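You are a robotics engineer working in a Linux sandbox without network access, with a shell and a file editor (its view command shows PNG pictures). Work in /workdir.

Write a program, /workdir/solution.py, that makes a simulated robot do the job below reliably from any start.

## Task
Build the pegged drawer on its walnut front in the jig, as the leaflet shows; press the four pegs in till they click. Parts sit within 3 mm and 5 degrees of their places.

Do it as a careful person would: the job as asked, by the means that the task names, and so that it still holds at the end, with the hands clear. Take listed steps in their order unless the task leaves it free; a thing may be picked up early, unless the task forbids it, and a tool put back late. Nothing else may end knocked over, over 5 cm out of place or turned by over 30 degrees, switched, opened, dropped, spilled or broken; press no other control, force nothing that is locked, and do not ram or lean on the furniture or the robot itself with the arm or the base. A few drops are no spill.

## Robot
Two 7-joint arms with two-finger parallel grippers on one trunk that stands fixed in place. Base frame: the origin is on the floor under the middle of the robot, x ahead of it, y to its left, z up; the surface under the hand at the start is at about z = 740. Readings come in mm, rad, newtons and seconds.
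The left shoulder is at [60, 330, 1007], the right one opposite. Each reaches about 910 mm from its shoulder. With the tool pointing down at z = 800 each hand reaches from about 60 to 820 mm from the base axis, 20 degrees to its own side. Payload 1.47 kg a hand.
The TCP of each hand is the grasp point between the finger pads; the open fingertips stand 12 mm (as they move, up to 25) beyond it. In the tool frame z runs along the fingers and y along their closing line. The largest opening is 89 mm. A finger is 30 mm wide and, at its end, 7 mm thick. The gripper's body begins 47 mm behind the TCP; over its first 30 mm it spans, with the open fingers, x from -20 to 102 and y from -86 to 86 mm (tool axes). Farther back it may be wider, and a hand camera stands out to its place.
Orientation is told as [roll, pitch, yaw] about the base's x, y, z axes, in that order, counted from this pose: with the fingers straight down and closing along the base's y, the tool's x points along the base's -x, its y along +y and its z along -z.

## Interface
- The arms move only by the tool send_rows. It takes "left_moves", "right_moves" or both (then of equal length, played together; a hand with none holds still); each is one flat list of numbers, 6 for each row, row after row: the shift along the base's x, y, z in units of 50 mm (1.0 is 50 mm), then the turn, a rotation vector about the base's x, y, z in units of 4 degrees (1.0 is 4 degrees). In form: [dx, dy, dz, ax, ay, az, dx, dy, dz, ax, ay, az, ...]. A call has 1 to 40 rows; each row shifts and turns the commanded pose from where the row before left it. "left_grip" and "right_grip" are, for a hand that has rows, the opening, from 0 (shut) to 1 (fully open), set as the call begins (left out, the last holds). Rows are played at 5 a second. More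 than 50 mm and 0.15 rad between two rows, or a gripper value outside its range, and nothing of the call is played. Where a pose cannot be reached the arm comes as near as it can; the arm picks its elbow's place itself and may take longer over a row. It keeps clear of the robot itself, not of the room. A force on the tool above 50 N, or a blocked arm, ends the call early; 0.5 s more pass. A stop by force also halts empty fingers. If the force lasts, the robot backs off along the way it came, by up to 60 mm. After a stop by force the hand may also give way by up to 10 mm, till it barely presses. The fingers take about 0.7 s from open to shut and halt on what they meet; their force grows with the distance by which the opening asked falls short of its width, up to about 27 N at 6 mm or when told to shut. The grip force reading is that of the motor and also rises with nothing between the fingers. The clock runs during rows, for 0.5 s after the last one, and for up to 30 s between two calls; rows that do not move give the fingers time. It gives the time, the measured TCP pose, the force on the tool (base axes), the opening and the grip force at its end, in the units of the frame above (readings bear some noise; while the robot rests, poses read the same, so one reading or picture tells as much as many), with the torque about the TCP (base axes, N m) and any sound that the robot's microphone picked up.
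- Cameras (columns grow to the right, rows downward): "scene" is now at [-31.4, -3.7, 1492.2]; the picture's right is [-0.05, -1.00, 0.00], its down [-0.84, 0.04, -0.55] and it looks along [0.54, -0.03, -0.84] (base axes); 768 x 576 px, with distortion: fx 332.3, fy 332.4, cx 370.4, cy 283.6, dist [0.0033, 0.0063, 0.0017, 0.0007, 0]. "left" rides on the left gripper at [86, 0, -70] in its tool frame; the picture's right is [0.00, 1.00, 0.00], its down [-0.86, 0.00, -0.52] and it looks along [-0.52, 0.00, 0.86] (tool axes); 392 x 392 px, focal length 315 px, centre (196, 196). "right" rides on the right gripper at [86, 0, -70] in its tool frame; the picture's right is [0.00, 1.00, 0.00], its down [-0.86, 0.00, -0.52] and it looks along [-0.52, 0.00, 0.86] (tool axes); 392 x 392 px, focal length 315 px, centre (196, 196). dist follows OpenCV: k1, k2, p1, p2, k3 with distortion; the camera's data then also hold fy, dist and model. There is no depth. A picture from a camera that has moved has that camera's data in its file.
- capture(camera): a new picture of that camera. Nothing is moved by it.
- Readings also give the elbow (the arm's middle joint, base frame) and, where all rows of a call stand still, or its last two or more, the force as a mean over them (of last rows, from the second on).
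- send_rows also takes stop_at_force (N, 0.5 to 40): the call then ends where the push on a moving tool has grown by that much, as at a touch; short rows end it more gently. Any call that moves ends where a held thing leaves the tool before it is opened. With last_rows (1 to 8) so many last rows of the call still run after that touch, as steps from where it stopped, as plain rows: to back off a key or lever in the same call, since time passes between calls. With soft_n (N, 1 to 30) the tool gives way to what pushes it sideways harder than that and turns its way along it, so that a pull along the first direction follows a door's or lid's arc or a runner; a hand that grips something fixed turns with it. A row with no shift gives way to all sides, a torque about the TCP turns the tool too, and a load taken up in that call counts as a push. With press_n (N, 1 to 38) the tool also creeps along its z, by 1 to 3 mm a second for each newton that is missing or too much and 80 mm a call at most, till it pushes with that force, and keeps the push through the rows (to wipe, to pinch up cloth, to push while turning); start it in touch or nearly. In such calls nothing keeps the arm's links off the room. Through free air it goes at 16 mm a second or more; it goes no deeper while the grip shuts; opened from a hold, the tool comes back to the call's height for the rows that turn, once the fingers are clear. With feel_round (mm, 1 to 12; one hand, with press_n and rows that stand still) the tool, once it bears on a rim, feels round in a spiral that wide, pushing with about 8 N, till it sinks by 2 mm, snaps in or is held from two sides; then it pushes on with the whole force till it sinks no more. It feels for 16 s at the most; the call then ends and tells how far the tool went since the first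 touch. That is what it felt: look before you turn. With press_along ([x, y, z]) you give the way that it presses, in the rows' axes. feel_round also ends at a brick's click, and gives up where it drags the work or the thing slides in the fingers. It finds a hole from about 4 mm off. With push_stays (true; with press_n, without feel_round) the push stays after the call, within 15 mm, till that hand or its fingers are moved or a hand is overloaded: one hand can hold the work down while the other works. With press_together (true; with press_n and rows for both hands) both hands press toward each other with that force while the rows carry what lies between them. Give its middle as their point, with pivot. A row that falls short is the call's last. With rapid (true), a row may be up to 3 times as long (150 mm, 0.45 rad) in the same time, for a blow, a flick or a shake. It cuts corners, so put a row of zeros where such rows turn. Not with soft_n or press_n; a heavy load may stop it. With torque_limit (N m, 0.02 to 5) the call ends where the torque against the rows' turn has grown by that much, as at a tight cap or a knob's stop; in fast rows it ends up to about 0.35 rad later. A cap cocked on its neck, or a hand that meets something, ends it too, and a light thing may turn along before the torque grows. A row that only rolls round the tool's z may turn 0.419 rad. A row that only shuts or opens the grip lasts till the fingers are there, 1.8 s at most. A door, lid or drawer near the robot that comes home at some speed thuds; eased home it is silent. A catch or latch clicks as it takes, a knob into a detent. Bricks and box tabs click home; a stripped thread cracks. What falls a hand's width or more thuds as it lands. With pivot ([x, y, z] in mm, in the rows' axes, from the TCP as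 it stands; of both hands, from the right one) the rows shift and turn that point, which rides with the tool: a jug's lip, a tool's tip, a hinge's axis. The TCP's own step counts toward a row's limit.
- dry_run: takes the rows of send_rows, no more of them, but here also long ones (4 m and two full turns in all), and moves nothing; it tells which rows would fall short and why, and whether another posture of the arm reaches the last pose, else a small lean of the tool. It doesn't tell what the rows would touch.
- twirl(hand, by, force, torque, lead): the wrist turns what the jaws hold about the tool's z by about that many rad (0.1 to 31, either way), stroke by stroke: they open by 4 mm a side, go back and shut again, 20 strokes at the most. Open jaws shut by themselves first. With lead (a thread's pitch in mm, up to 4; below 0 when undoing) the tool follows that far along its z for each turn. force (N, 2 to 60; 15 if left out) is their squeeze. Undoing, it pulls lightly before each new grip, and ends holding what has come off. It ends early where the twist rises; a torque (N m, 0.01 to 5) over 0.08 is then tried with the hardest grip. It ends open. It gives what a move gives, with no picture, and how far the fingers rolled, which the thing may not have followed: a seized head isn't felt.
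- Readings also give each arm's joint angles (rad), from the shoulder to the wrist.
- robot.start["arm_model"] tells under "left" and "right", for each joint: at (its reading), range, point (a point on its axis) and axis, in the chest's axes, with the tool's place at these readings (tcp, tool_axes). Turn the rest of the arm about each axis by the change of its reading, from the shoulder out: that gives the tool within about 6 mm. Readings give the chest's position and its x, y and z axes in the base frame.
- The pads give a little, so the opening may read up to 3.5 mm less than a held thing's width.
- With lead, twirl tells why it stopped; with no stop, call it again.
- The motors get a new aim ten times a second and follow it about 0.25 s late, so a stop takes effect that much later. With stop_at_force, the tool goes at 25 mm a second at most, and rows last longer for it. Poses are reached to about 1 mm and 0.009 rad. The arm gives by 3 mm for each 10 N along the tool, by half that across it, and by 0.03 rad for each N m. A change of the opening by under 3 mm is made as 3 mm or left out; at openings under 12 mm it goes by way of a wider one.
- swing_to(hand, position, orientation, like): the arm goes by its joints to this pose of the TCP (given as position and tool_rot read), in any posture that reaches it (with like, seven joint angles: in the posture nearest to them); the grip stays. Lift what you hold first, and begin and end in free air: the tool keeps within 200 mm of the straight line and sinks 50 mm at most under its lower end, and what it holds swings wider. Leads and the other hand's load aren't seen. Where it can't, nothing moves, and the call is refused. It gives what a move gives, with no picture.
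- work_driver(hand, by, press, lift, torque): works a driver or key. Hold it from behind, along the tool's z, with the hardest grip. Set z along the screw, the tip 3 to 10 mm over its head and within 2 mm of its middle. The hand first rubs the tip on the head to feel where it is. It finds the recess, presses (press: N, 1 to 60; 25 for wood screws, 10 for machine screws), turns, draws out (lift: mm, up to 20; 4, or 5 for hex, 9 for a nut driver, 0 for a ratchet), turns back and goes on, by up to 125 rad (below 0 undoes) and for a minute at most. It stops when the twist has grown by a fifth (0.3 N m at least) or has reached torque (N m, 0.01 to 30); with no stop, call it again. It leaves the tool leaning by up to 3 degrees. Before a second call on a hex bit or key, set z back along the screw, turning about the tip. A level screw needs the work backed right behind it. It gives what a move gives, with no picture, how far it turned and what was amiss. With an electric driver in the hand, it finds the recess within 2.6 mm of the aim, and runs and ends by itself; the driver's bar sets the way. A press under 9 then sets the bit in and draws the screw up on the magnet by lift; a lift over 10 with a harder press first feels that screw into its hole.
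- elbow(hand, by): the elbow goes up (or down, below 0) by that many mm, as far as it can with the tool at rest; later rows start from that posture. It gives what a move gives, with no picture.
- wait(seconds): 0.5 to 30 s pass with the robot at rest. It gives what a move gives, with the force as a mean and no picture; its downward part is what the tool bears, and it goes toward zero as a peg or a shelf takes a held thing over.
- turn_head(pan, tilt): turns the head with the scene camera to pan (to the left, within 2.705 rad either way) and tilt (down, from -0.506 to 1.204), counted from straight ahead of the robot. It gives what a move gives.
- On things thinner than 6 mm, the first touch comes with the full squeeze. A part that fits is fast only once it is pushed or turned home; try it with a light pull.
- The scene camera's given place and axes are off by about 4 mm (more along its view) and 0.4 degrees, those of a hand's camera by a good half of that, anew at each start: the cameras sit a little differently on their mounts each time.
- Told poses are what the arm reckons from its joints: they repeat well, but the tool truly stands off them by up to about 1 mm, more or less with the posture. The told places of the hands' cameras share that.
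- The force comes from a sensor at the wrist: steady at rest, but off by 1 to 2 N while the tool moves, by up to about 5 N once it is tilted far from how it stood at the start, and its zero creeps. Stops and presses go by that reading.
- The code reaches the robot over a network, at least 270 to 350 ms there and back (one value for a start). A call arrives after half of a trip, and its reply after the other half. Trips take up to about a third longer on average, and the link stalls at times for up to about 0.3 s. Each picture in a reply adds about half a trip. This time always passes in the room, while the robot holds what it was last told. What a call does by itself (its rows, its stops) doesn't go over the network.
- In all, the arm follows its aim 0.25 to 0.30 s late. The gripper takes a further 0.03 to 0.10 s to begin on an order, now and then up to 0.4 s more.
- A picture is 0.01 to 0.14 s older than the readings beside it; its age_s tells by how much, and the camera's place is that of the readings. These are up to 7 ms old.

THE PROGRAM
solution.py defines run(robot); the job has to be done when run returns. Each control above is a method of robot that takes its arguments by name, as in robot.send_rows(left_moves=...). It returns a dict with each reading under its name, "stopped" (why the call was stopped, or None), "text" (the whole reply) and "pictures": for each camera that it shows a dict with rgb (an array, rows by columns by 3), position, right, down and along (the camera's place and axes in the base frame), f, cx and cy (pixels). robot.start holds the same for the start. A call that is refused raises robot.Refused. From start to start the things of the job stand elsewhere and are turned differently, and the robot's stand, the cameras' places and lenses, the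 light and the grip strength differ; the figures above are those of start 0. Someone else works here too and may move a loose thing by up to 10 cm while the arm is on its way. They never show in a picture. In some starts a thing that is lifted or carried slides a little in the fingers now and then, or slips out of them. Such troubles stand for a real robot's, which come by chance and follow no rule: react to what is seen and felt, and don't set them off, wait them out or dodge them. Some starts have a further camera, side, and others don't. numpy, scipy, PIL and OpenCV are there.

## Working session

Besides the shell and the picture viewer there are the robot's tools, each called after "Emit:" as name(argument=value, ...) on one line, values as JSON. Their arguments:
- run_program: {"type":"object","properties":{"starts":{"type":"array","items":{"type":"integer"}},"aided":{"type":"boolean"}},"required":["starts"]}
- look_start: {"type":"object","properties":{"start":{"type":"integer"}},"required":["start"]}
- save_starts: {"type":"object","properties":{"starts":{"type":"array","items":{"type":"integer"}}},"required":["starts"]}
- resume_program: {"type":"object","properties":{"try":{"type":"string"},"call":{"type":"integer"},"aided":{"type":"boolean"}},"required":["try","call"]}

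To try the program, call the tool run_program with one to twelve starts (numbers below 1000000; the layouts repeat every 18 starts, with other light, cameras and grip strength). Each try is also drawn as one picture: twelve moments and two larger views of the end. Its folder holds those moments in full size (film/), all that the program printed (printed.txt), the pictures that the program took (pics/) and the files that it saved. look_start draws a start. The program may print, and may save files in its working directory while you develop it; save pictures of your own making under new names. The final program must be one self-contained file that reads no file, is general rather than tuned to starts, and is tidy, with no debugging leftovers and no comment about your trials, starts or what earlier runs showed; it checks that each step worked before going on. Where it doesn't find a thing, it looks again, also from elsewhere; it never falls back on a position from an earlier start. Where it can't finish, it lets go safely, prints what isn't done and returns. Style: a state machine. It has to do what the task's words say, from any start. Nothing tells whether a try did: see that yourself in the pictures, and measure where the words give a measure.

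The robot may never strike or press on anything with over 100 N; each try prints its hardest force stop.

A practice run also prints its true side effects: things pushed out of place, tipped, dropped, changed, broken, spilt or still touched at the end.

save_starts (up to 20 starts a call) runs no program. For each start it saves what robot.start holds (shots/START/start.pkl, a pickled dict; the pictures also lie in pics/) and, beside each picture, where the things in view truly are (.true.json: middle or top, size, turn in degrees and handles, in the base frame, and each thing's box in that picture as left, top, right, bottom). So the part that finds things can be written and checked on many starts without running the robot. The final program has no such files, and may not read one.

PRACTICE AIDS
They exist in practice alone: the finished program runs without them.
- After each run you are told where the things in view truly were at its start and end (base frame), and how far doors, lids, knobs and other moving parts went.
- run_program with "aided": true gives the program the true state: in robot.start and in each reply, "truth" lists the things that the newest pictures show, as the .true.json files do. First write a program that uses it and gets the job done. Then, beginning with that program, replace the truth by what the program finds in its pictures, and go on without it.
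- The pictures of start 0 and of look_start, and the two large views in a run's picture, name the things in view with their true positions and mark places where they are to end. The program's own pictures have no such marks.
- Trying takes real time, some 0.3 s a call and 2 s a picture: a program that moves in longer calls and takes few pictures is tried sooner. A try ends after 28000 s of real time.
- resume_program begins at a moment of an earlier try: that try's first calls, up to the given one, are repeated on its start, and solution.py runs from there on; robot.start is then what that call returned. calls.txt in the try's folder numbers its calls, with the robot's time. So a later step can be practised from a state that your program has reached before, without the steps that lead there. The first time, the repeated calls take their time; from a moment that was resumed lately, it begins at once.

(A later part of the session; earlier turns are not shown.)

View /workdir/tmp/m0.png

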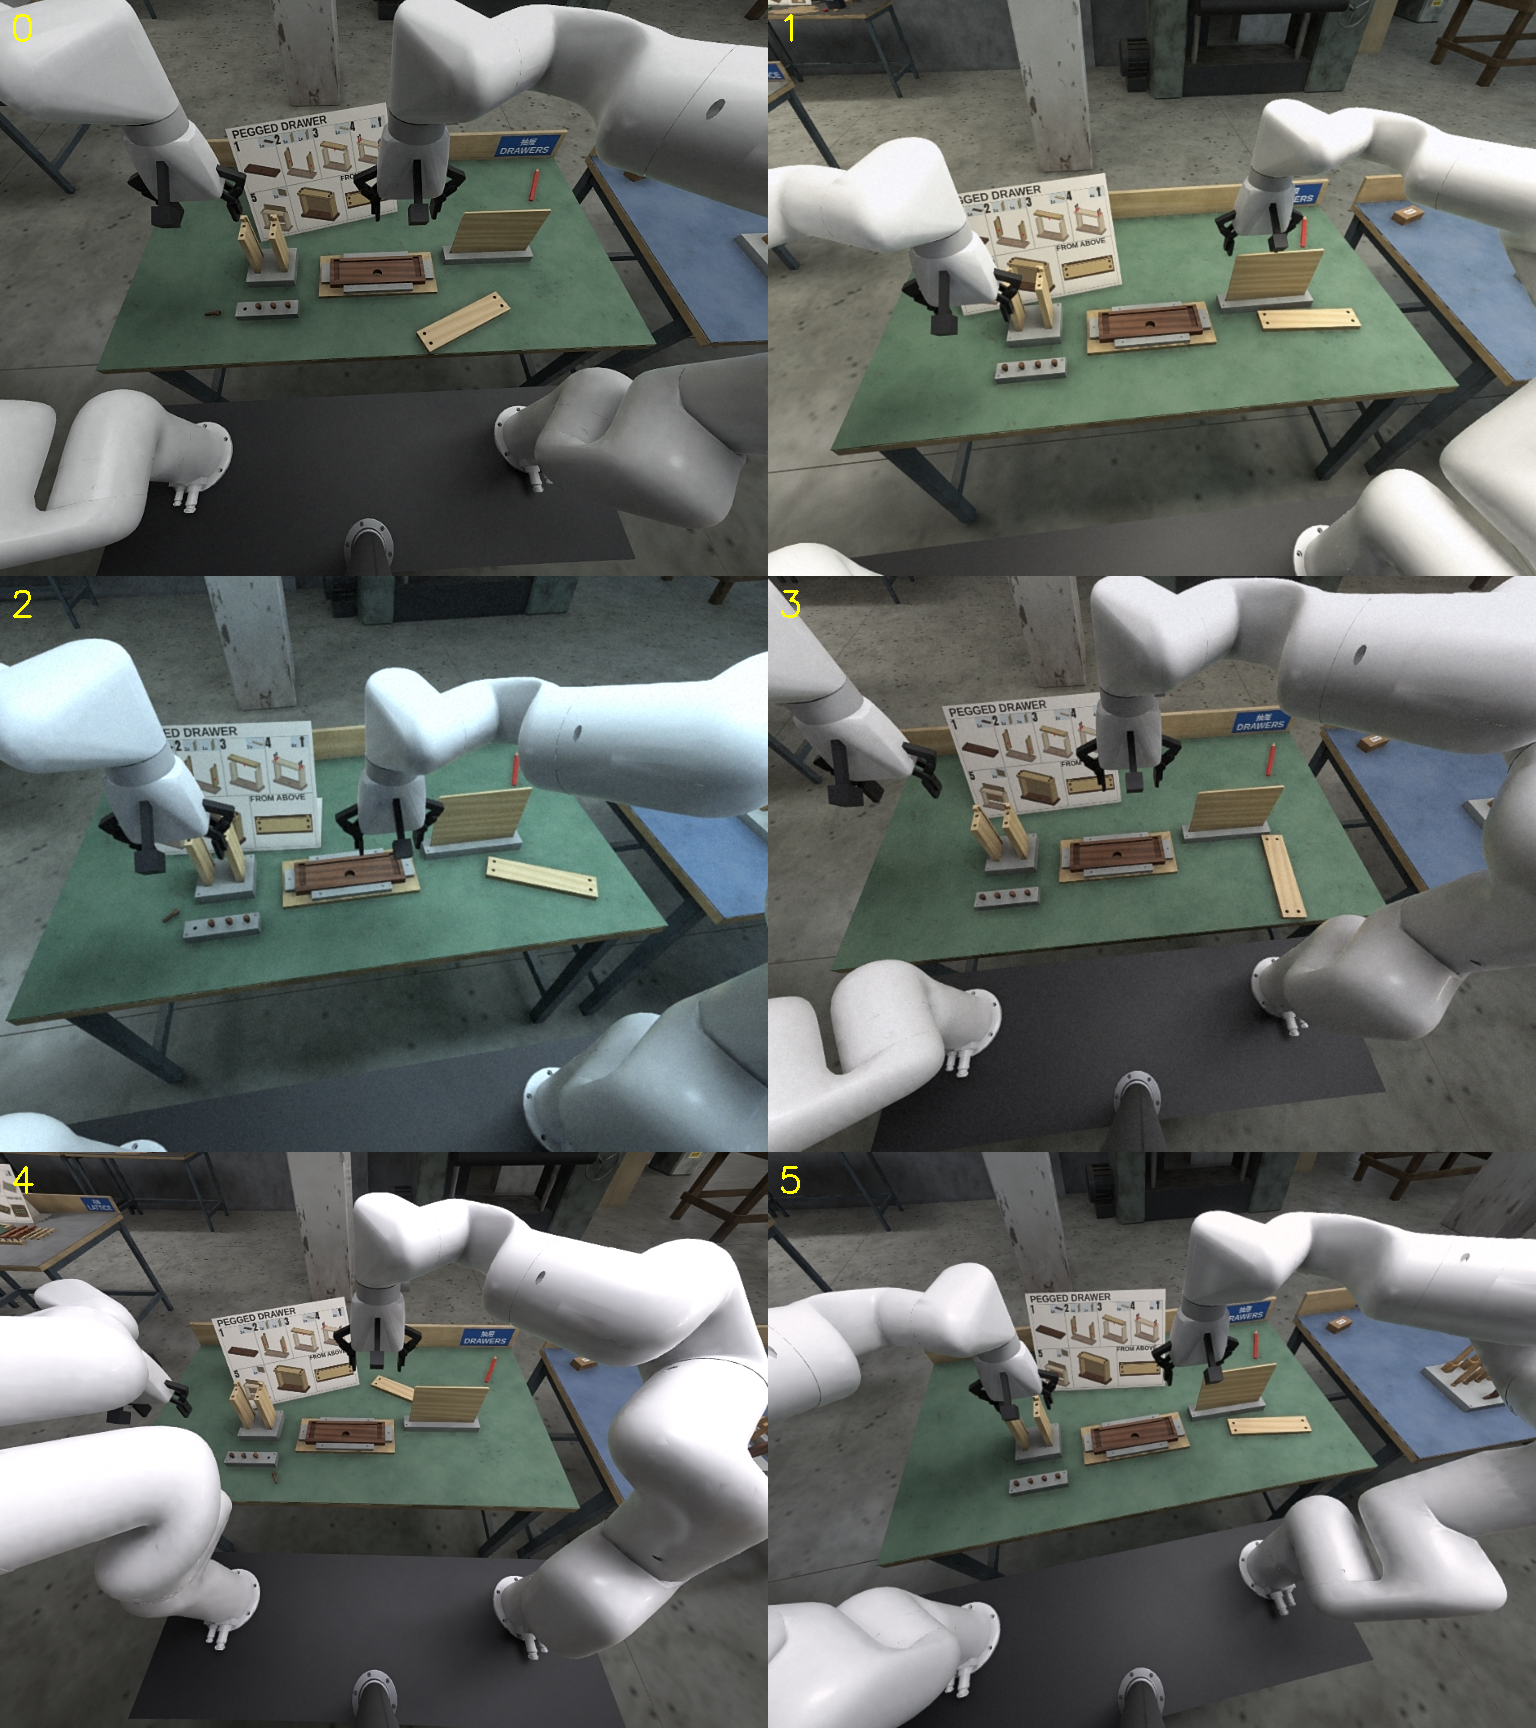

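View /workdir/tmp/m1.png

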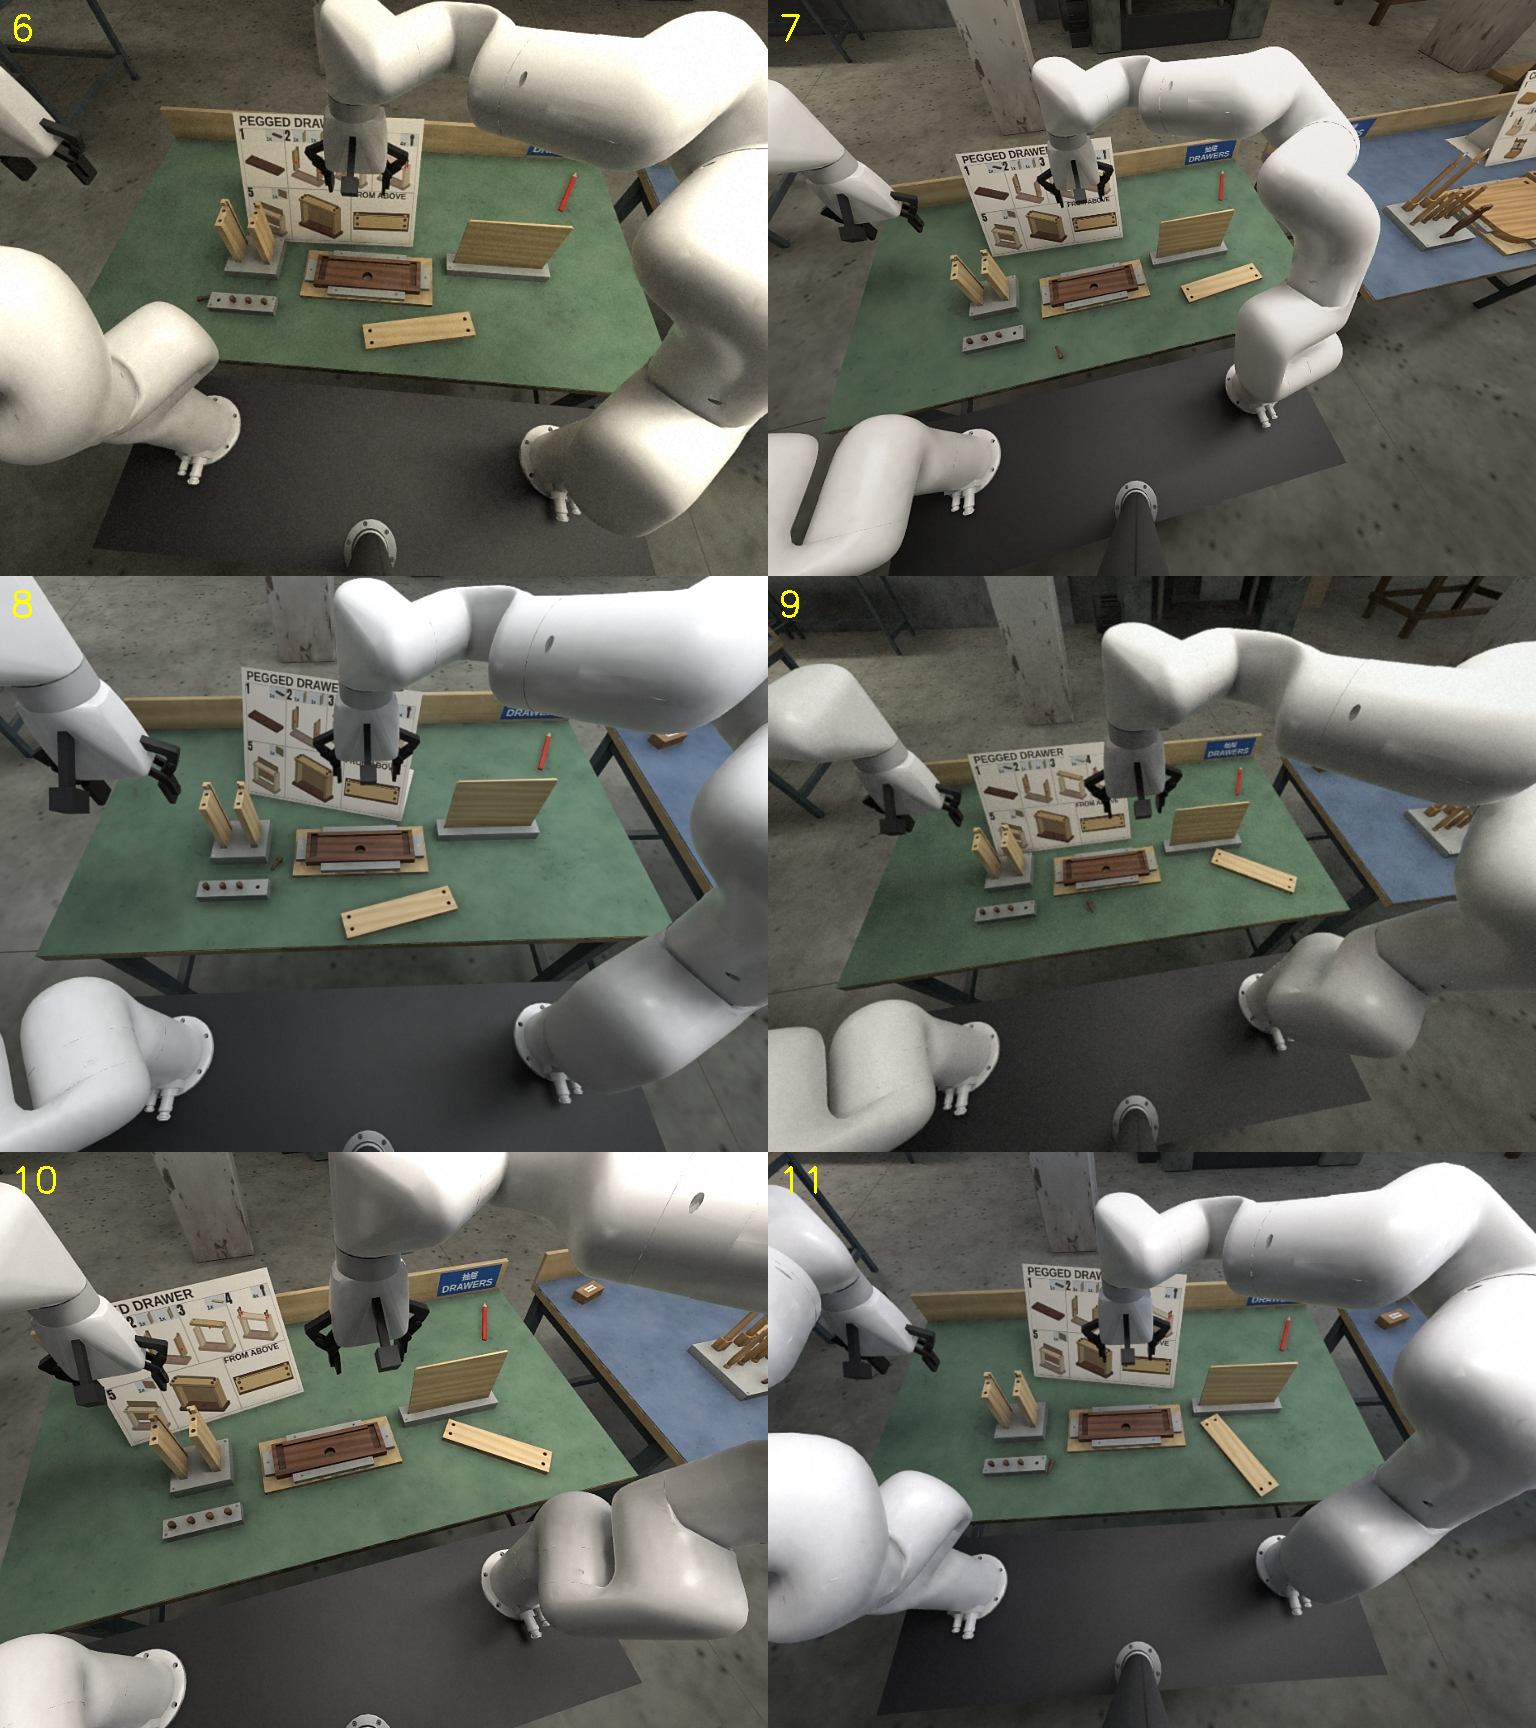

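View /workdir/tmp/m2.png

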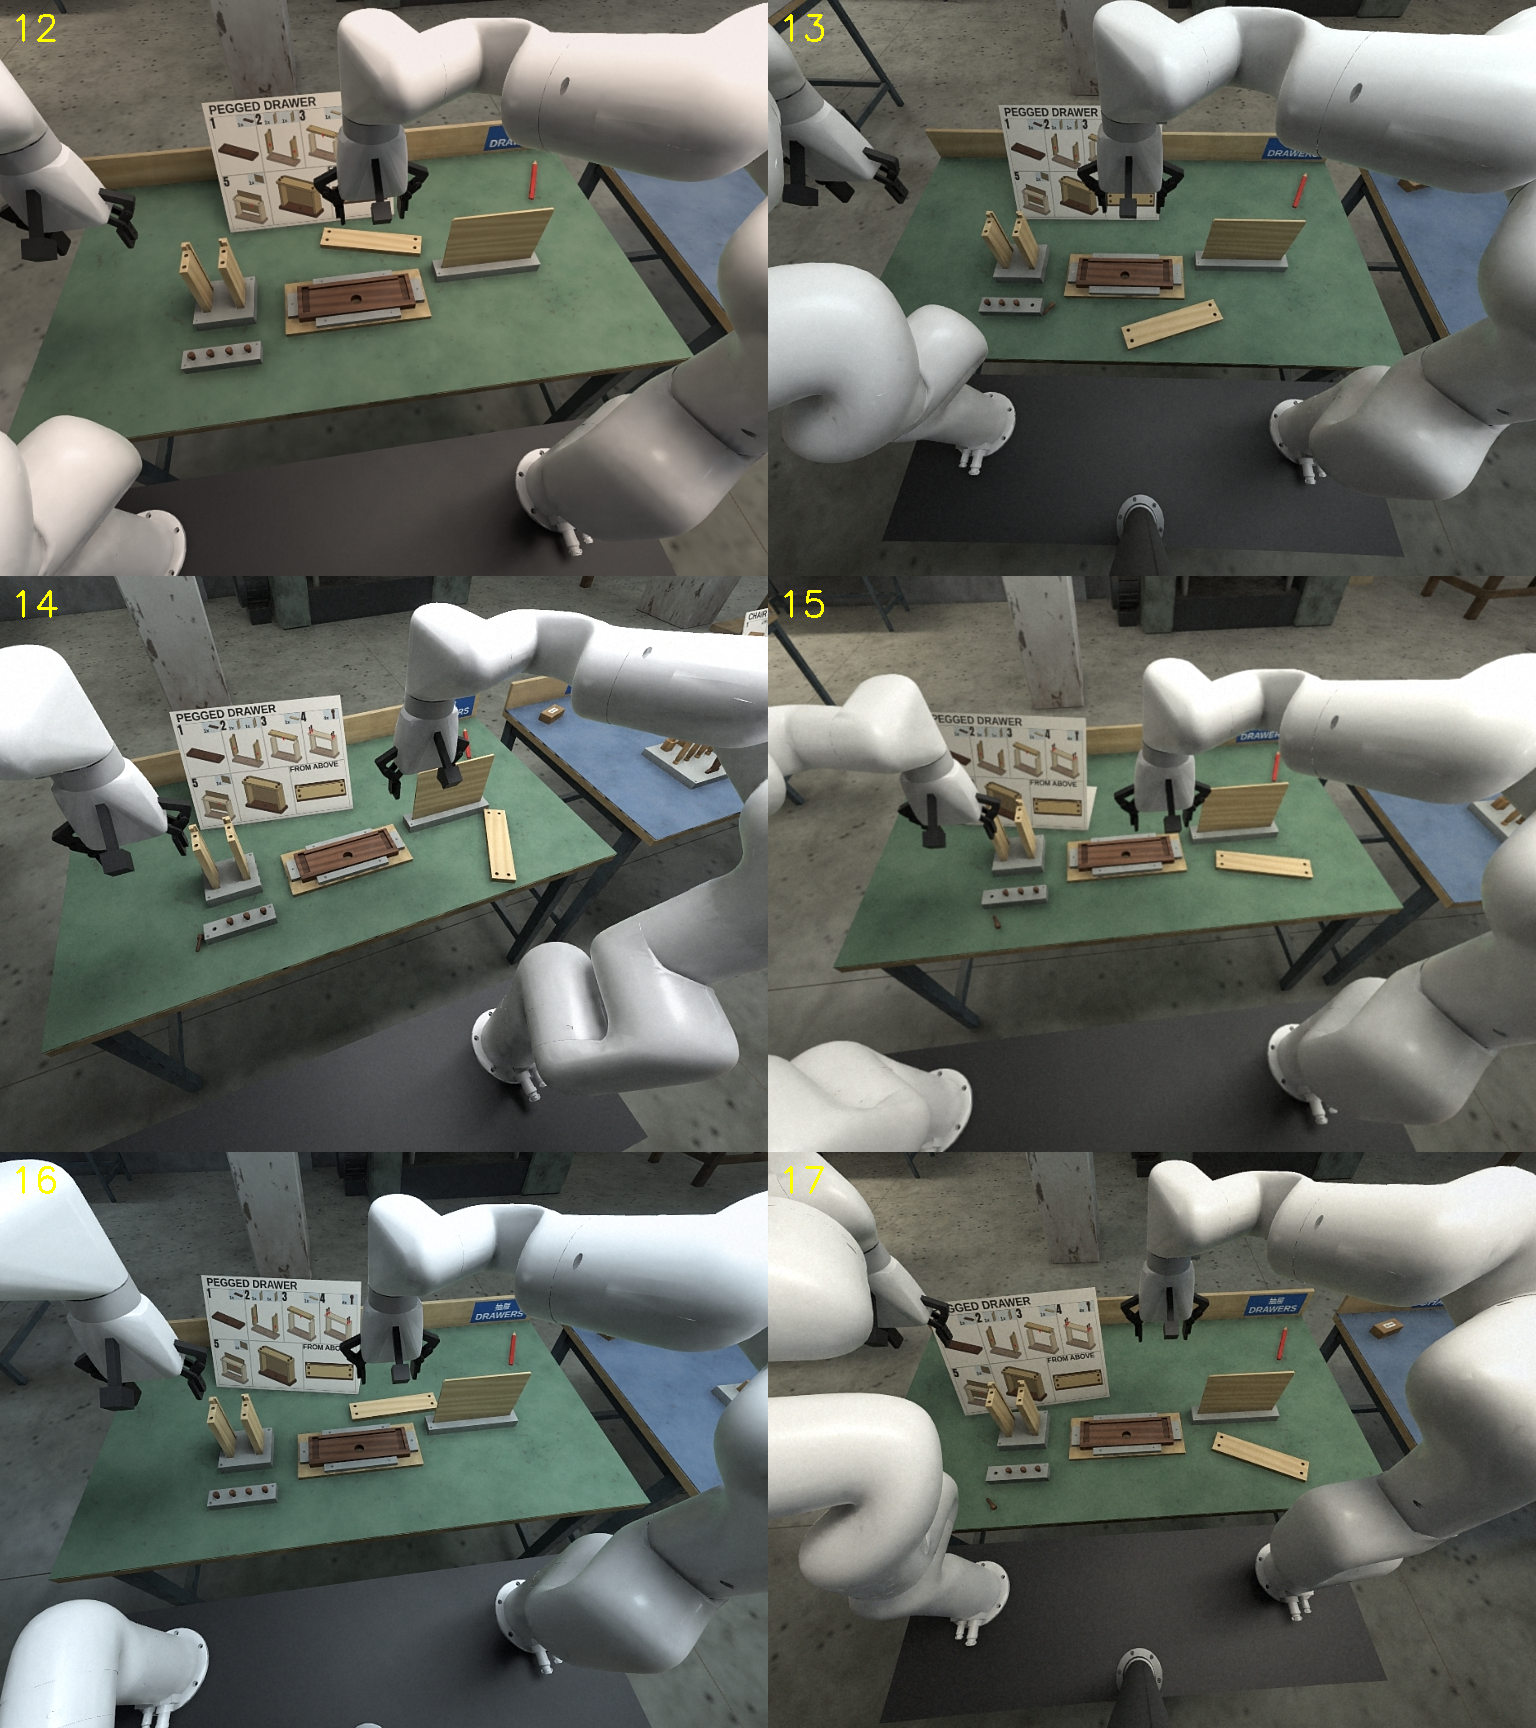

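Emit:
save_starts(starts=[18,19,20,36,37,54,55,1000,1001,1002,1003,5004,50005,500006])

```text
shots/18: start.pkl, pics/000_scene.true.json, pics/000_right.true.json, pics/000_left.true.json
shots/19: start.pkl, pics/000_scene.true.json, pics/000_right.true.json, pics/000_left.true.json
shots/20: start.pkl, pics/000_scene.true.json, pics/000_right.true.json, pics/000_left.true.json
shots/36: start.pkl, pics/000_scene.true.json, pics/000_right.true.json, pics/000_left.true.json
shots/37: start.pkl, pics/000_scene.true.json, pics/000_right.true.json, pics/000_left.true.json
shots/54: start.pkl, pics/000_scene.true.json, pics/000_right.true.json, pics/000_left.true.json
shots/55: start.pkl, pics/000_scene.true.json, pics/000_right.true.json, pics/000_left.true.json
shots/1000: start.pkl, pics/000_scene.true.json, pics/000_right.true.json, pics/000_left.true.json
shots/1001: start.pkl, pics/000_scene.true.json, pics/000_right.true.json, pics/000_left.true.json
shots/1002: start.pkl, pics/000_scene.true.json, pics/000_right.true.json, pics/000_left.true.json
shots/1003: start.pkl, pics/000_scene.true.json, pics/000_right.true.json, pics/000_left.true.json
shots/5004: start.pkl, pics/000_scene.true.json, pics/000_right.true.json, pics/000_left.true.json
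shots/50005: start.pkl, pics/000_scene.true.json, pics/000_right.true.json, pics/000_left.true.json
shots/500006: start.pkl, pics/000_scene.true.json, pics/000_right.true.json, pics/000_left.true.json
```

```bash
cd /workdir; python3 -c "
import json,pickle,glob
for s in [18, 19, 20, 36, 37, 54, 55, 1000, 1001, 1002, 1003, 5004, 50005, 500006]:
    d=pickle.load(open(f'shots/{s}/start.pkl','rb'))
    print('---',s,s%18,list(d['pictures'].keys()),d['left_position'],d['right_position'],d['head pan, tilt'],d['pictures']['scene']['f'],d['pictures']['left']['f'],d['pictures']['right']['f'])
    seen={}
    for f in glob.glob(f'shots/{s}/pics/*.true.json'):
        for t in json.load(open(f))['things']:
            seen[(t['name'],tuple(t['centre']))]=t
    print('   ',[(t['name'][:14],t['centre'],t['yaw']) for k,t in sorted(seen.items()) if 'front' in k[0] or 'back' in k[0] or t['tilt']>10])
"
```

```text
--- 18 0 ['scene', 'right', 'left'] [434.1, 332.0, 1017.4] [388.3, -52.4, 1083.6] [-0.147, 0.976] 316.7 315.4 315.4
    [('button peg', [381.0, 370.0, 745.0], 164.0), ('grooved drawer', [480.0, -50.0, 761.0], -90.0), ('housed maple b', [328.0, -257.0, 748.0], -65.0)]
--- 19 1 ['scene', 'right', 'left'] [365.4, 139.9, 1092.5] [424.2, -184.3, 1045.2] [-0.183, 0.691] 327.6 315.4 315.4
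    [('grooved drawer', [580.0, -100.0, 761.0], -90.0), ('housed maple b', [559.0, -501.0, 748.0], -94.0)]
--- 20 2 ['scene', 'right', 'left'] [440.7, 256.4, 1015.1] [371.0, -125.4, 1079.5] [-0.152, 0.859] 368.3 315.4 315.4
    [('button peg', [532.0, 347.0, 745.0], 59.0), ('grooved drawer', [580.0, -50.0, 761.0], -90.0), ('housed maple b', [508.0, -489.0, 748.0], -114.0)]
--- 36 0 ['scene', 'right', 'left'] [516.2, 331.1, 1033.6] [389.6, -40.8, 1070.8] [-0.136, 0.956] 290.8 315.4 315.4
    [('button peg', [381.0, 370.0, 745.0], 164.0), ('grooved drawer', [480.0, -50.0, 761.0], -90.0), ('housed maple b', [328.0, -257.0, 748.0], -65.0)]
--- 37 1 ['scene', 'right', 'left'] [407.3, 220.3, 1082.8] [439.3, -146.6, 1055.7] [-0.201, 0.876] 293.9 315.4 315.4
    [('grooved drawer', [580.0, -100.0, 761.0], -90.0), ('housed maple b', [559.0, -501.0, 748.0], -94.0)]
--- 54 0 ['scene', 'right', 'left'] [365.2, 284.6, 1096.8] [451.1, -102.7, 1016.7] [-0.056, 0.995] 388.4 315.4 315.4
    [('button peg', [381.0, 371.0, 745.0], 164.0), ('grooved drawer', [480.0, -50.0, 761.0], -90.0), ('housed maple b', [328.0, -257.0, 748.0], -65.0)]
--- 55 1 ['scene', 'right', 'left'] [363.8, 145.3, 1079.4] [361.5, -148.5, 1095.4] [-0.15, 0.857] 328.6 315.4 315.4
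    [('grooved drawer', [580.0, -100.0, 761.0], -90.0), ('housed maple b', [559.0, -501.0, 748.0], -94.0)]
--- 1000 10 ['scene', 'right', 'left'] [410.2, 215.4, 1064.0] [452.7, -94.2, 1001.3] [-0.192, 0.97] 406.6 315.4 315.4
    [('grooved drawer', [430.0, -50.0, 761.0], -90.0), ('housed maple b', [349.0, -430.0, 748.0], -127.0)]
--- 1001 11 ['scene', 'right', 'left'] [450.6, 455.7, 993.5] [463.2, -6.3, 991.1] [-0.124, 0.993] 341.2 315.4 315.4
    [('button peg', [326.0, 195.0, 745.0], 92.0), ('grooved drawer', [430.0, 0.0, 761.0], -90.0), ('housed maple b', [334.0, -284.0, 748.0], 27.0)]
--- 1002 12 ['scene', 'right', 'left'] [371.9, 275.8, 1100.6] [389.2, -37.9, 1049.8] [-0.073, 0.927] 332.2 315.4 315.4
    [('grooved drawer', [480.0, -50.0, 761.0], -90.0), ('housed maple b', [647.0, -109.0, 748.0], -105.0)]
--- 1003 13 ['scene', 'right', 'left'] [363.9, 527.1, 1101.3] [388.3, 52.3, 1080.9] [0.044, 1.025] 369.0 315.4 315.4
    [('button peg', [330.0, 240.0, 745.0], 72.0), ('grooved drawer', [430.0, 50.0, 761.0], -90.0), ('housed maple b', [293.0, -71.0, 748.0], -70.0)]
--- 5004 0 ['scene', 'right', 'left'] [449.4, 339.1, 1027.9] [389.1, -43.6, 1049.4] [-0.098, 0.991] 409.2 315.4 315.4
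    [('button peg', [381.0, 371.0, 745.0], 164.0), ('grooved drawer', [480.0, -50.0, 761.0], -90.0), ('housed maple b', [328.0, -257.0, 748.0], -65.0)]
--- 50005 1 ['scene', 'right', 'left'] [422.9, 187.4, 1008.6] [442.4, -135.7, 1010.0] [-0.176, 0.859] 347.2 315.4 315.4
    [('grooved drawer', [580.0, -100.0, 761.0], -90.0), ('housed maple b', [559.0, -501.0, 748.0], -94.0)]
--- 500006 2 ['scene', 'right', 'left'] [418.0, 199.3, 1017.9] [450.4, -106.9, 1021.2] [-0.152, 0.869] 378.8 315.4 315.4
    [('button peg', [532.0, 347.0, 745.0], 59.0), ('grooved drawer', [580.0, -50.0, 761.0], -90.0), ('housed maple b', [508.0, -489.0, 748.0], -114.0)]
```

```bash
cd /workdir; mkdir -p dev; cat > dev/base.py <<'EOF'
import numpy as np, pickle, time
from scipy.spatial.transform import Rotation as Rot
R0=np.diag([-1.,1,-1])
def rpy(r,p,y): return Rot.from_euler('xyz',[r,p,y],degrees=True).as_matrix()@R0
class B:
    def __init__(s,robot):
        s.r=robot; s.last=robot.start; s.n=0; s.shots=[]
    def pose(s,h):
        return np.array(s.last[h+'_position']), Rot.from_euler('xyz',s.last[h+'_tool_rot']).as_matrix()@R0
    def go(s,h,p,R=None,grip=None,step=40,astep=0.12,**kw):
        p0,Ra=s.pose(h)
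        if R is None: R=Ra
        d=np.array(p,float)-p0; rv=Rot.from_matrix(R@Ra.T).as_rotvec()
        n=int(max(1,np.ceil(np.linalg.norm(d)/step),np.ceil(np.linalg.norm(rv)/astep)))
        row=list(d/n/50)+list(np.degrees(rv)/n/4)
        while n>0:
            k=min(n,40); n-=k
            a={h+'_moves':[float(v) for v in row*k]}
            if grip is not None: a[h+'_grip']=grip
            s.last=s.r.send_rows(**a,**kw)
            if s.last['stopped']: print('STOP',s.last['stopped']); break
        print(h,'->',np.round(p,1),s.last[h+'_position'],s.last[h+'_tool_rot'],s.last[h+'_wrist_force'],list(s.last.get('pictures',{}).keys()),s.last['clock'])
        return s.last
    def shot(s,c,name):
        r=s.r.capture(camera=c)
        p=r['pictures'][c]
        pickle.dump(dict(pic=p,read={k:v for k,v in s.last.items() if k!='pictures'},truth=r.get('truth')),open(f'{name}.pkl','wb'))
        return r
    def lookat(s,h,target,dist,tilt,az=0):
        """camera looks at target from dist; tilt= angle of view from the vertical, az = heading"""
        R=rpy(0,-(tilt-31.1),az)
        along=R@np.array([-0.517,0,0.856])
        cam=np.array(target)-dist*along
        return cam-R@np.array([86,0,-70.]),R
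EOF
cat dev/base.py > solution.py; cat >> solution.py <<'EOF'
def run(robot):
    b=B(robot)
    print(robot.start.get('truth'))
    r=b.go('right',[350,-250,1100],rpy(0,0,0))
    print(r['text'])
    r=b.shot('scene','scene0'); print(r.keys(), r['text'])
    L=np.array([712,189,873.])
    b.go('left',[400,250,1120],rpy(0,0,0))
    b.go('left',*b.lookat('left',L+[-20,0,0],380,55)); b.shot('left','leaf_all')
    for i,(dy,dz) in enumerate([(105,55),(-105,55),(-105,-60),(105,-60)]):
        b.go('left',*b.lookat('left',L+[dz*0.4-30,dy,dz],215,55)); b.shot('left',f'leaf_{i}')
    b.go('left',[400,280,1100],rpy(0,0,0))
    # sides
    b.go('left',[455,280,1000],rpy(0,0,0)); b.shot('left','sides_a')
    b.go('left',[465,245,950],rpy(0,0,0)); b.shot('left','sides_b')
    b.go('left',[465,315,950],rpy(0,0,0)); b.shot('left','sides_c')
    b.go('left',*b.lookat('left',[465,280,915],190,5)); b.shot('left','sides_d')
    b.go('left',[330,280,1000],rpy(0,0,0))
    b.go('left',[330,280,830],rpy(0,0,0)); b.shot('left','pegs_a')
    b.go('left',[330,280,1000],rpy(0,0,0))
    b.go('left',[330,400,1050],rpy(0,0,0))
    # front
    b.go('right',[400,0,1000],rpy(0,0,0))
    b.go('right',[390,0,900],rpy(0,0,0)); b.shot('right','front_a')
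    b.go('right',[430,100,825],rpy(0,0,0)); b.shot('right','front_b')
    b.go('right',[430,-100,825],rpy(0,0,0)); b.shot('right','front_c')
    b.go('right',[430,0,900],rpy(0,0,0))
    b.go('right',*b.lookat('right',[430,0,770],240,3)); b.shot('right','front_d')
    b.go('right',*b.lookat('right',[430,90,770],165,3)); b.shot('right','front_e')
    b.go('right',*b.lookat('right',[430,-90,770],165,3)); b.shot('right','front_f')
    b.go('right',[430,-90,1050],rpy(0,0,0))
    b.go('right',[330,-425,1050],rpy(0,0,0))
    b.go('right',[300,-425,900],rpy(0,0,0)); b.shot('right','back_a')
    b.go('right',[330,-310,1000],rpy(0,0,0)); b.shot('right','bottom_a')
    b.go('right',[460,-310,1000],rpy(0,0,0)); b.shot('right','bottom_b')
EOF
```

```text
(no output)
```

Emit:
run_program(starts=[3], aided=true)

```text
start 3: the program ran to its end; ended at 71 s after 49 calls; force stops 0; side effects: none; picture: runs/004_start3/film.png
truly, at the start (base frame, mm): left maple side middle [465.0, 315.0, 832.0], turned -90.0 degrees; right maple side middle [465.0, 245.0, 831.0], turned -90.0 degrees; housed maple back middle [330.0, -425.0, 748.0], turned -5.0 degrees; sliding plywood bottom middle [478.0, -310.0, 835.0], turned -90.0 degrees; button peg middle [330.0, 334.0, 763.0], turned -90.0 degrees; button peg middle [330.0, 298.0, 763.0], turned -90.0 degrees; button peg middle [330.0, 262.0, 763.0], turned -90.0 degrees; button peg middle [330.0, 226.0, 763.0], turned -90.0 degrees; grooved drawer front middle [430.0, 0.0, 761.0], turned -90.0 degrees; leaflet middle [712.0, 189.0, 873.0], turned -87.0 degrees
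truly, at the end (base frame, mm): left maple side middle [465.0, 315.0, 832.0], turned -90.0 degrees; right maple side middle [465.0, 245.0, 831.0], turned -90.0 degrees; housed maple back middle [330.0, -425.0, 748.0], turned -5.0 degrees; sliding plywood bottom middle [478.0, -310.0, 835.0], turned -90.0 degrees; button peg middle [330.0, 334.0, 763.0], turned -90.0 degrees; button peg middle [330.0, 298.0, 763.0], turned -90.0 degrees; button peg middle [330.0, 262.0, 763.0], turned -90.0 degrees; button peg middle [330.0, 226.0, 763.0], turned -90.0 degrees; grooved drawer front middle [430.0, 0.0, 761.0], turned -90.0 degrees
.5
left -> [ 634.8  294.  1022.1] [635.1, 293.6, 1022.3] [-0.004, -0.419, -0.005] [-0.2, -0.5, 0.3] [] 9.5
left -> [ 634.8   84.  1022.1] [635.1, 86.1, 1021.9] [0.005, -0.419, -0.003] [0.0, -0.1, 0.2] [] 13.0
left -> [588.8  84.  907.1] [589.1, 82.7, 907.7] [-0.003, -0.415, 0.007] [0.0, 0.1, 0.1] [] 16.0
left -> [588.8 294.  907.1] [587.6, 293.7, 906.6] [-0.004, -0.42, -0.004] [0.1, -0.4, 0.1] [] 18.7
left -> [ 400  280 1100] [400.7, 279.2, 1099.6] [0.0, -0.005, -0.003] [0.1, -0.2, -0.1] [] 21.4
left -> [ 455  280 1000] [454.7, 280.5, 999.8] [0.005, 0.009, 0.0] [-0.1, -0.4, -0.5] [] 22.9
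left -> [465 245 950] [464.9, 245.4, 951.3] [0.002, 0.004, 0.002] [0.1, 0.2, -0.2] [] 24.8
left -> [465 315 950] [465.2, 314.5, 949.6] [-0.005, -0.007, 0.002] [-0.1, 0.1, -0.5] [] 26.6
left -> [ 494.8  280.  1003.6] [494.8, 280.0, 1003.7] [0.0, 0.455, -0.001] [0.2, 0.0, -0.1] [] 28.8
left -> [ 330  280 1000] [329.4, 280.7, 999.6] [0.004, -0.002, -0.002] [-0.3, 0.1, -0.3] [] 31.2
left -> [330 280 830] [329.9, 280.4, 830.4] [-0.005, 0.005, -0.002] [0.1, -0.2, 0.4] [] 33.1
left -> [ 330  280 1000] [330.3, 279.4, 1000.2] [0.002, -0.002, 0.005] [0.1, -0.1, 0.0] [] 35.5
left -> [ 330  400 1050] [329.5, 400.6, 1049.5] [-0.002, -0.003, 0.0] [-0.1, -0.1, -0.1] [] 37.4
right -> [ 400    0 1000] [399.6, 0.4, 999.9] [-0.002, 0.002, -0.005] [0.1, -0.2, 0.2] [] 39.7
right -> [390   0 900] [389.9, -0.9, 900.4] [0.0, 0.0, 0.002] [0.4, -0.6, 0.0] [] 41.3
right -> [430 100 825] [430.5, 99.2, 826.2] [0.0, -0.002, 0.004] [0.6, -0.6, 0.1] [] 44.3
right -> [ 430 -100  825] [429.3, -98.9, 823.4] [0.002, -0.002, -0.004] [0.0, -0.1, 0.1] [] 47.5
right -> [430   0 900] [430.5, -1.5, 900.4] [0.002, -0.002, -0.005] [0.0, -0.1, -0.2] [] 50.4
right -> [460.2   0.  907.4] [459.4, 0.9, 908.2] [0.002, 0.492, 0.004] [-0.3, 1.0, -0.1] [] 52.3
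right -> [464.2  90.  832.5] [465.0, 89.4, 831.4] [-0.002, 0.492, 0.003] [-0.1, 0.8, 0.0] [] 54.3
right -> [464.2 -90.  832.5] [463.7, -89.2, 832.6] [0.0, 0.492, 0.003] [0.1, 0.3, 0.4] [] 57.4
right -> [ 430  -90 1050] [429.5, -90.0, 1049.5] [0.005, 0.002, -0.005] [0.5, 0.2, -0.2] [] 60.1
right -> [ 330 -425 1050] [329.9, -424.7, 1050.3] [0.0, -0.003, 0.0] [-0.2, 0.2, 0.0] [] 62.9
right -> [ 300 -425  900] [300.7, -425.7, 901.2] [-0.001, -0.003, 0.0] [0.0, -0.4, -0.3] [] 65.4
right -> [ 330 -310 1000] [329.5, -309.9, 999.6] [0.0, 0.002, -0.001] [0.1, 0.0, -0.2] [] 67.6
right -> [ 460 -310 1000] [458.6, -310.6, 1000.2] [-0.002, 0.002, -0.001] [-0.3, -0.6, -0.1] [] 70.6
```

```bash
cd /workdir; ls -R runs/004_start3 | head -80; head -40 runs/004_start3/printed.txt | cut -c1-600; head -20 runs/004_start3/calls.txt | cut -c1-200
```

```text
runs/004_start3:
back_a.pkl
bottom_a.pkl
bottom_b.pkl
calls.txt
film
film.png
front_a.pkl
front_b.pkl
front_c.pkl
front_d.pkl
front_e.pkl
front_f.pkl
leaf_0.pkl
leaf_1.pkl
leaf_2.pkl
leaf_3.pkl
leaf_all.pkl
pegs_a.pkl
pics
printed.txt
scene0.pkl
sides_a.pkl
sides_b.pkl
sides_c.pkl
sides_d.pkl
solution.py

runs/004_start3/film:
00_0s.png
01_3s.png
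02_9s.png
03_21s.png
04_27s.png
05_33s.png
06_40s.png
07_47s.png
08_53s.png
09_63s.png
10_68s.png
11_71s.png

runs/004_start3/pics:
000_left.json
000_left.png
000_right.json
000_right.png
000_scene.json
000_scene.png
002_scene.json
002_scene.png
005_left.json
005_left.png
008_left.json
008_left.png
010_left.json
010_left.png
013_left.json
013_left.png
015_left.json
015_left.png
019_left.json
019_left.png
021_left.json
021_left.png
024_left.json
024_left.png
026_left.json
026_left.png
030_left.json
030_left.png
036_right.json
036_right.png
038_right.json
038_right.png
041_right.json
041_right.png
044_right.json
044_right.png
047_right.json
[{'name': 'left maple side', 'centre': [465.0, 315.0, 832.0], 'size': [15.0, 66.0, 171.0], 'yaw': -90.0, 'tilt': 0, 'foot_top_z': [746.0, 917.0]}, {'name': 'right maple side', 'centre': [465.0, 245.0, 831.0], 'size': [15.0, 66.0, 171.0], 'yaw': -90.0, 'tilt': 0, 'foot_top_z': [746.0, 917.0]}, {'name': 'housed maple back', 'centre': [330.0, -425.0, 748.0], 'size': [244.0, 58.0, 15.0], 'yaw': -5.0, 'tilt': 0, 'foot_top_z': [740.0, 755.0]}, {'name': 'sliding plywood bottom', 'centre': [478.0, -310.0, 835.0], 'size': [211.0, 5.0, 178.0], 'yaw': -90.0, 'tilt': 1, 'foot_top_z': [746.0, 924.0]}, {'na
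right -> [ 350 -250 1100] [350.3, -249.2, 1099.9] [0.0, 0.0, 0.004] [-0.2, -0.3, -0.1] [] 2.7
clock: 2.7
left_position: [389.1, 346.0, 1080.7]
left_tool_rot: [0.002, 0.002, 0.002]
left_wrist_force: [0.1, 0.0, 0.0]
left_moment: [-0.01, 0.01, 0.0]
left_width: 88.8
left_gripper_force: 0.1
left_joint angles: [1.028, -0.761, -0.712, 2.157, -0.468, 1.606, -2.688]
left_elbow: [-0.0, 496.0, 1247.0]
right_position: [350.3, -249.2, 1099.9]
right_tool_rot: [0.0, 0.0, 0.004]
right_wrist_force: [-0.2, -0.3, -0.1]
right_moment: [0.05, -0.02, 0.0]
right_width: 88.8
right_gripper_force: 0.0
right_joint angles: [0.529, -0.604, -0.176, 2.19, -0.101, 1.546, -2.759]
right_elbow: [-41.9, -400.0, 1277.9]
right joints allow a turn about the tool's z of: [6.283, -1.745]
chest position: [0.2, 0.1, 1007.0]
chest axes: [[1.0, 0.0, 0.0], [0.0, 1.0, 0.0], [0.0, 0.0, 1.0]]
head pan, tilt: [-0.106, 1.016]
dict_keys(['stopped', 'text', 'taken', 'truth', 'pictures']) taken
left -> [ 400  250 1120] [400.2, 249.2, 1119.8] [0.003, 0.002, 0.004] [0.2, -0.1, 0.1] [] 4.8
left -> [ 487.6  189.  1061.6] [486.4, 189.9, 1061.9] [0.0, -0.415, 0.0] [0.2, 0.0, 0.1] [] 6.5
left -> [ 634.8  294.  1022.1] [635.1, 293.6, 1022.3] [-0.004, -0.419, -0.005] [-0.2, -0.5, 0.3] [] 9.5
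left -> [ 634.8   84.  1022.1] [635.1, 86.1, 1021.9] [0.005, -0.419, -0.003] [0.0, -0.1, 0.2] [] 13.0
left -> [588.8  84.  907.1] [589.1, 82.7, 907.7] [-0.003, -0.415, 0.007] [0.0, 0.1, 0.1] [] 16.0
left -> [588.8 294.  907.1] [587.6, 293.7, 906.6] [-0.004, -0.42, -0.004] [0.1, -0.4, 0.1] [] 18.7
left -> [ 400  280 1100] [400.7, 279.2, 1099.6] [0.0, -0.005, -0.003] [0.1, -0.2, -0.1] [] 21.4
left -> [ 455  280 1000] [454.7, 280.5, 999.8] [0.005, 0.009, 0.0] [-0.1, -0.4, -0.5] [] 22.9
left -> [465 245 950] [464.9, 245.4, 951.3] [0.002, 0.004, 0.002] [0.1, 0.2, -0.2] [] 24.8
left -> [465 315 950] [465.2, 314.5, 949.6] [-0.005, -0.007, 0.002] [-0.1, 0.1, -0.5] [] 26.6
left -> [ 494.8  280.  1003.6] [494.8, 280.0, 1003.7] [0.0, 0.455, -0.001] [0.2, 0.0, -0.1] [] 28.8
left -> [ 330  280 1000] [329.4, 280.7, 999.6] [0.004, -0.002, -0.002] [-0.3, 0.1, -0.3] [] 31.2
left -> [330 280 830] [329.9, 280.4, 830.4] [-0.005, 0.005, -0.002] [0.1, -0.2, 0.4] [] 33.1
left -> [ 330  280 1000] [330.3, 279.4, 1000.2] [0.002, -0.002, 0.005] [0.1, -0.1, 0.0] [] 35.5
left -> [ 330  400 1050] [329.5, 400.6, 1049.5] [-0.002, -0.003, 0.0] [-0.1, -0.1, -0.1] [] 37.4
right -> [ 400    0 1000] [399.6, 0.4, 999.9] [-0.002, 0.002, -0.005] [0.1, -0.2, 0.2] [] 39.7
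1 2.7 s send_rows
2 3.1 s capture
3 4.8 s send_rows
4 6.5 s send_rows
5 6.9 s capture
6 9.5 s send_rows
7 9.9 s capture
8 13.0 s send_rows
9 13.3 s capture
10 16.0 s send_rows
11 16.4 s capture
12 18.7 s send_rows
13 19.0 s capture
14 21.4 s send_rows
15 22.9 s send_rows
16 23.3 s capture
17 24.8 s send_rows
18 25.1 s capture
19 26.6 s send_rows
20 26.9 s capture
```

```bash
cd /workdir; cat > dev/mont.py <<'EOF'
import sys,pickle,cv2,numpy as np
def load(f):
    if f.endswith('.pkl'):
        d=pickle.load(open(f,'rb')); d=d.get('pic',d); return d['rgb'][:,:,::-1].copy()
    return cv2.imread(f)
out=sys.argv[1]; sc=float(sys.argv[2]); cols=int(sys.argv[3]); ims=[]
for f in sys.argv[4:]:
    im=load(f)
    if im.shape[0]==392: im=im[::-1,::-1]
    im=cv2.resize(im,None,fx=sc,fy=sc,interpolation=cv2.INTER_CUBIC if sc>1 else cv2.INTER_AREA)
    cv2.putText(im,'/'.join(f.split('/')[-1:])[:-4],(5,18),0,0.55,(0,255,255),1)
    ims.append(im)
H=max(i.shape[0] for i in ims);W=max(i.shape[1] for i in ims)
ims=[cv2.copyMakeBorder(i,0,H-i.shape[0],0,W-i.shape[1],0) for i in ims]
while len(ims)%cols: ims.append(ims[0]*0)
cv2.imwrite(out,np.vstack([np.hstack(ims[i:i+cols]) for i in range(0,len(ims),cols)]))
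EOF
R=runs/004_start3; python3 dev/mont.py tmp/a.png 2 2 $R/leaf_[0132].pkl; python3 dev/mont.py tmp/b.png 2 2 $R/sides_?.pkl;  python3 dev/mont.py tmp/c.png 2 2 $R/front_[bcef].pkl; python3 dev/mont.py tmp/d.png 1.5 3 $R/front_[ad].pkl $R/pegs_a.pkl $R/b*.pkl
```

```text
(no output)
```

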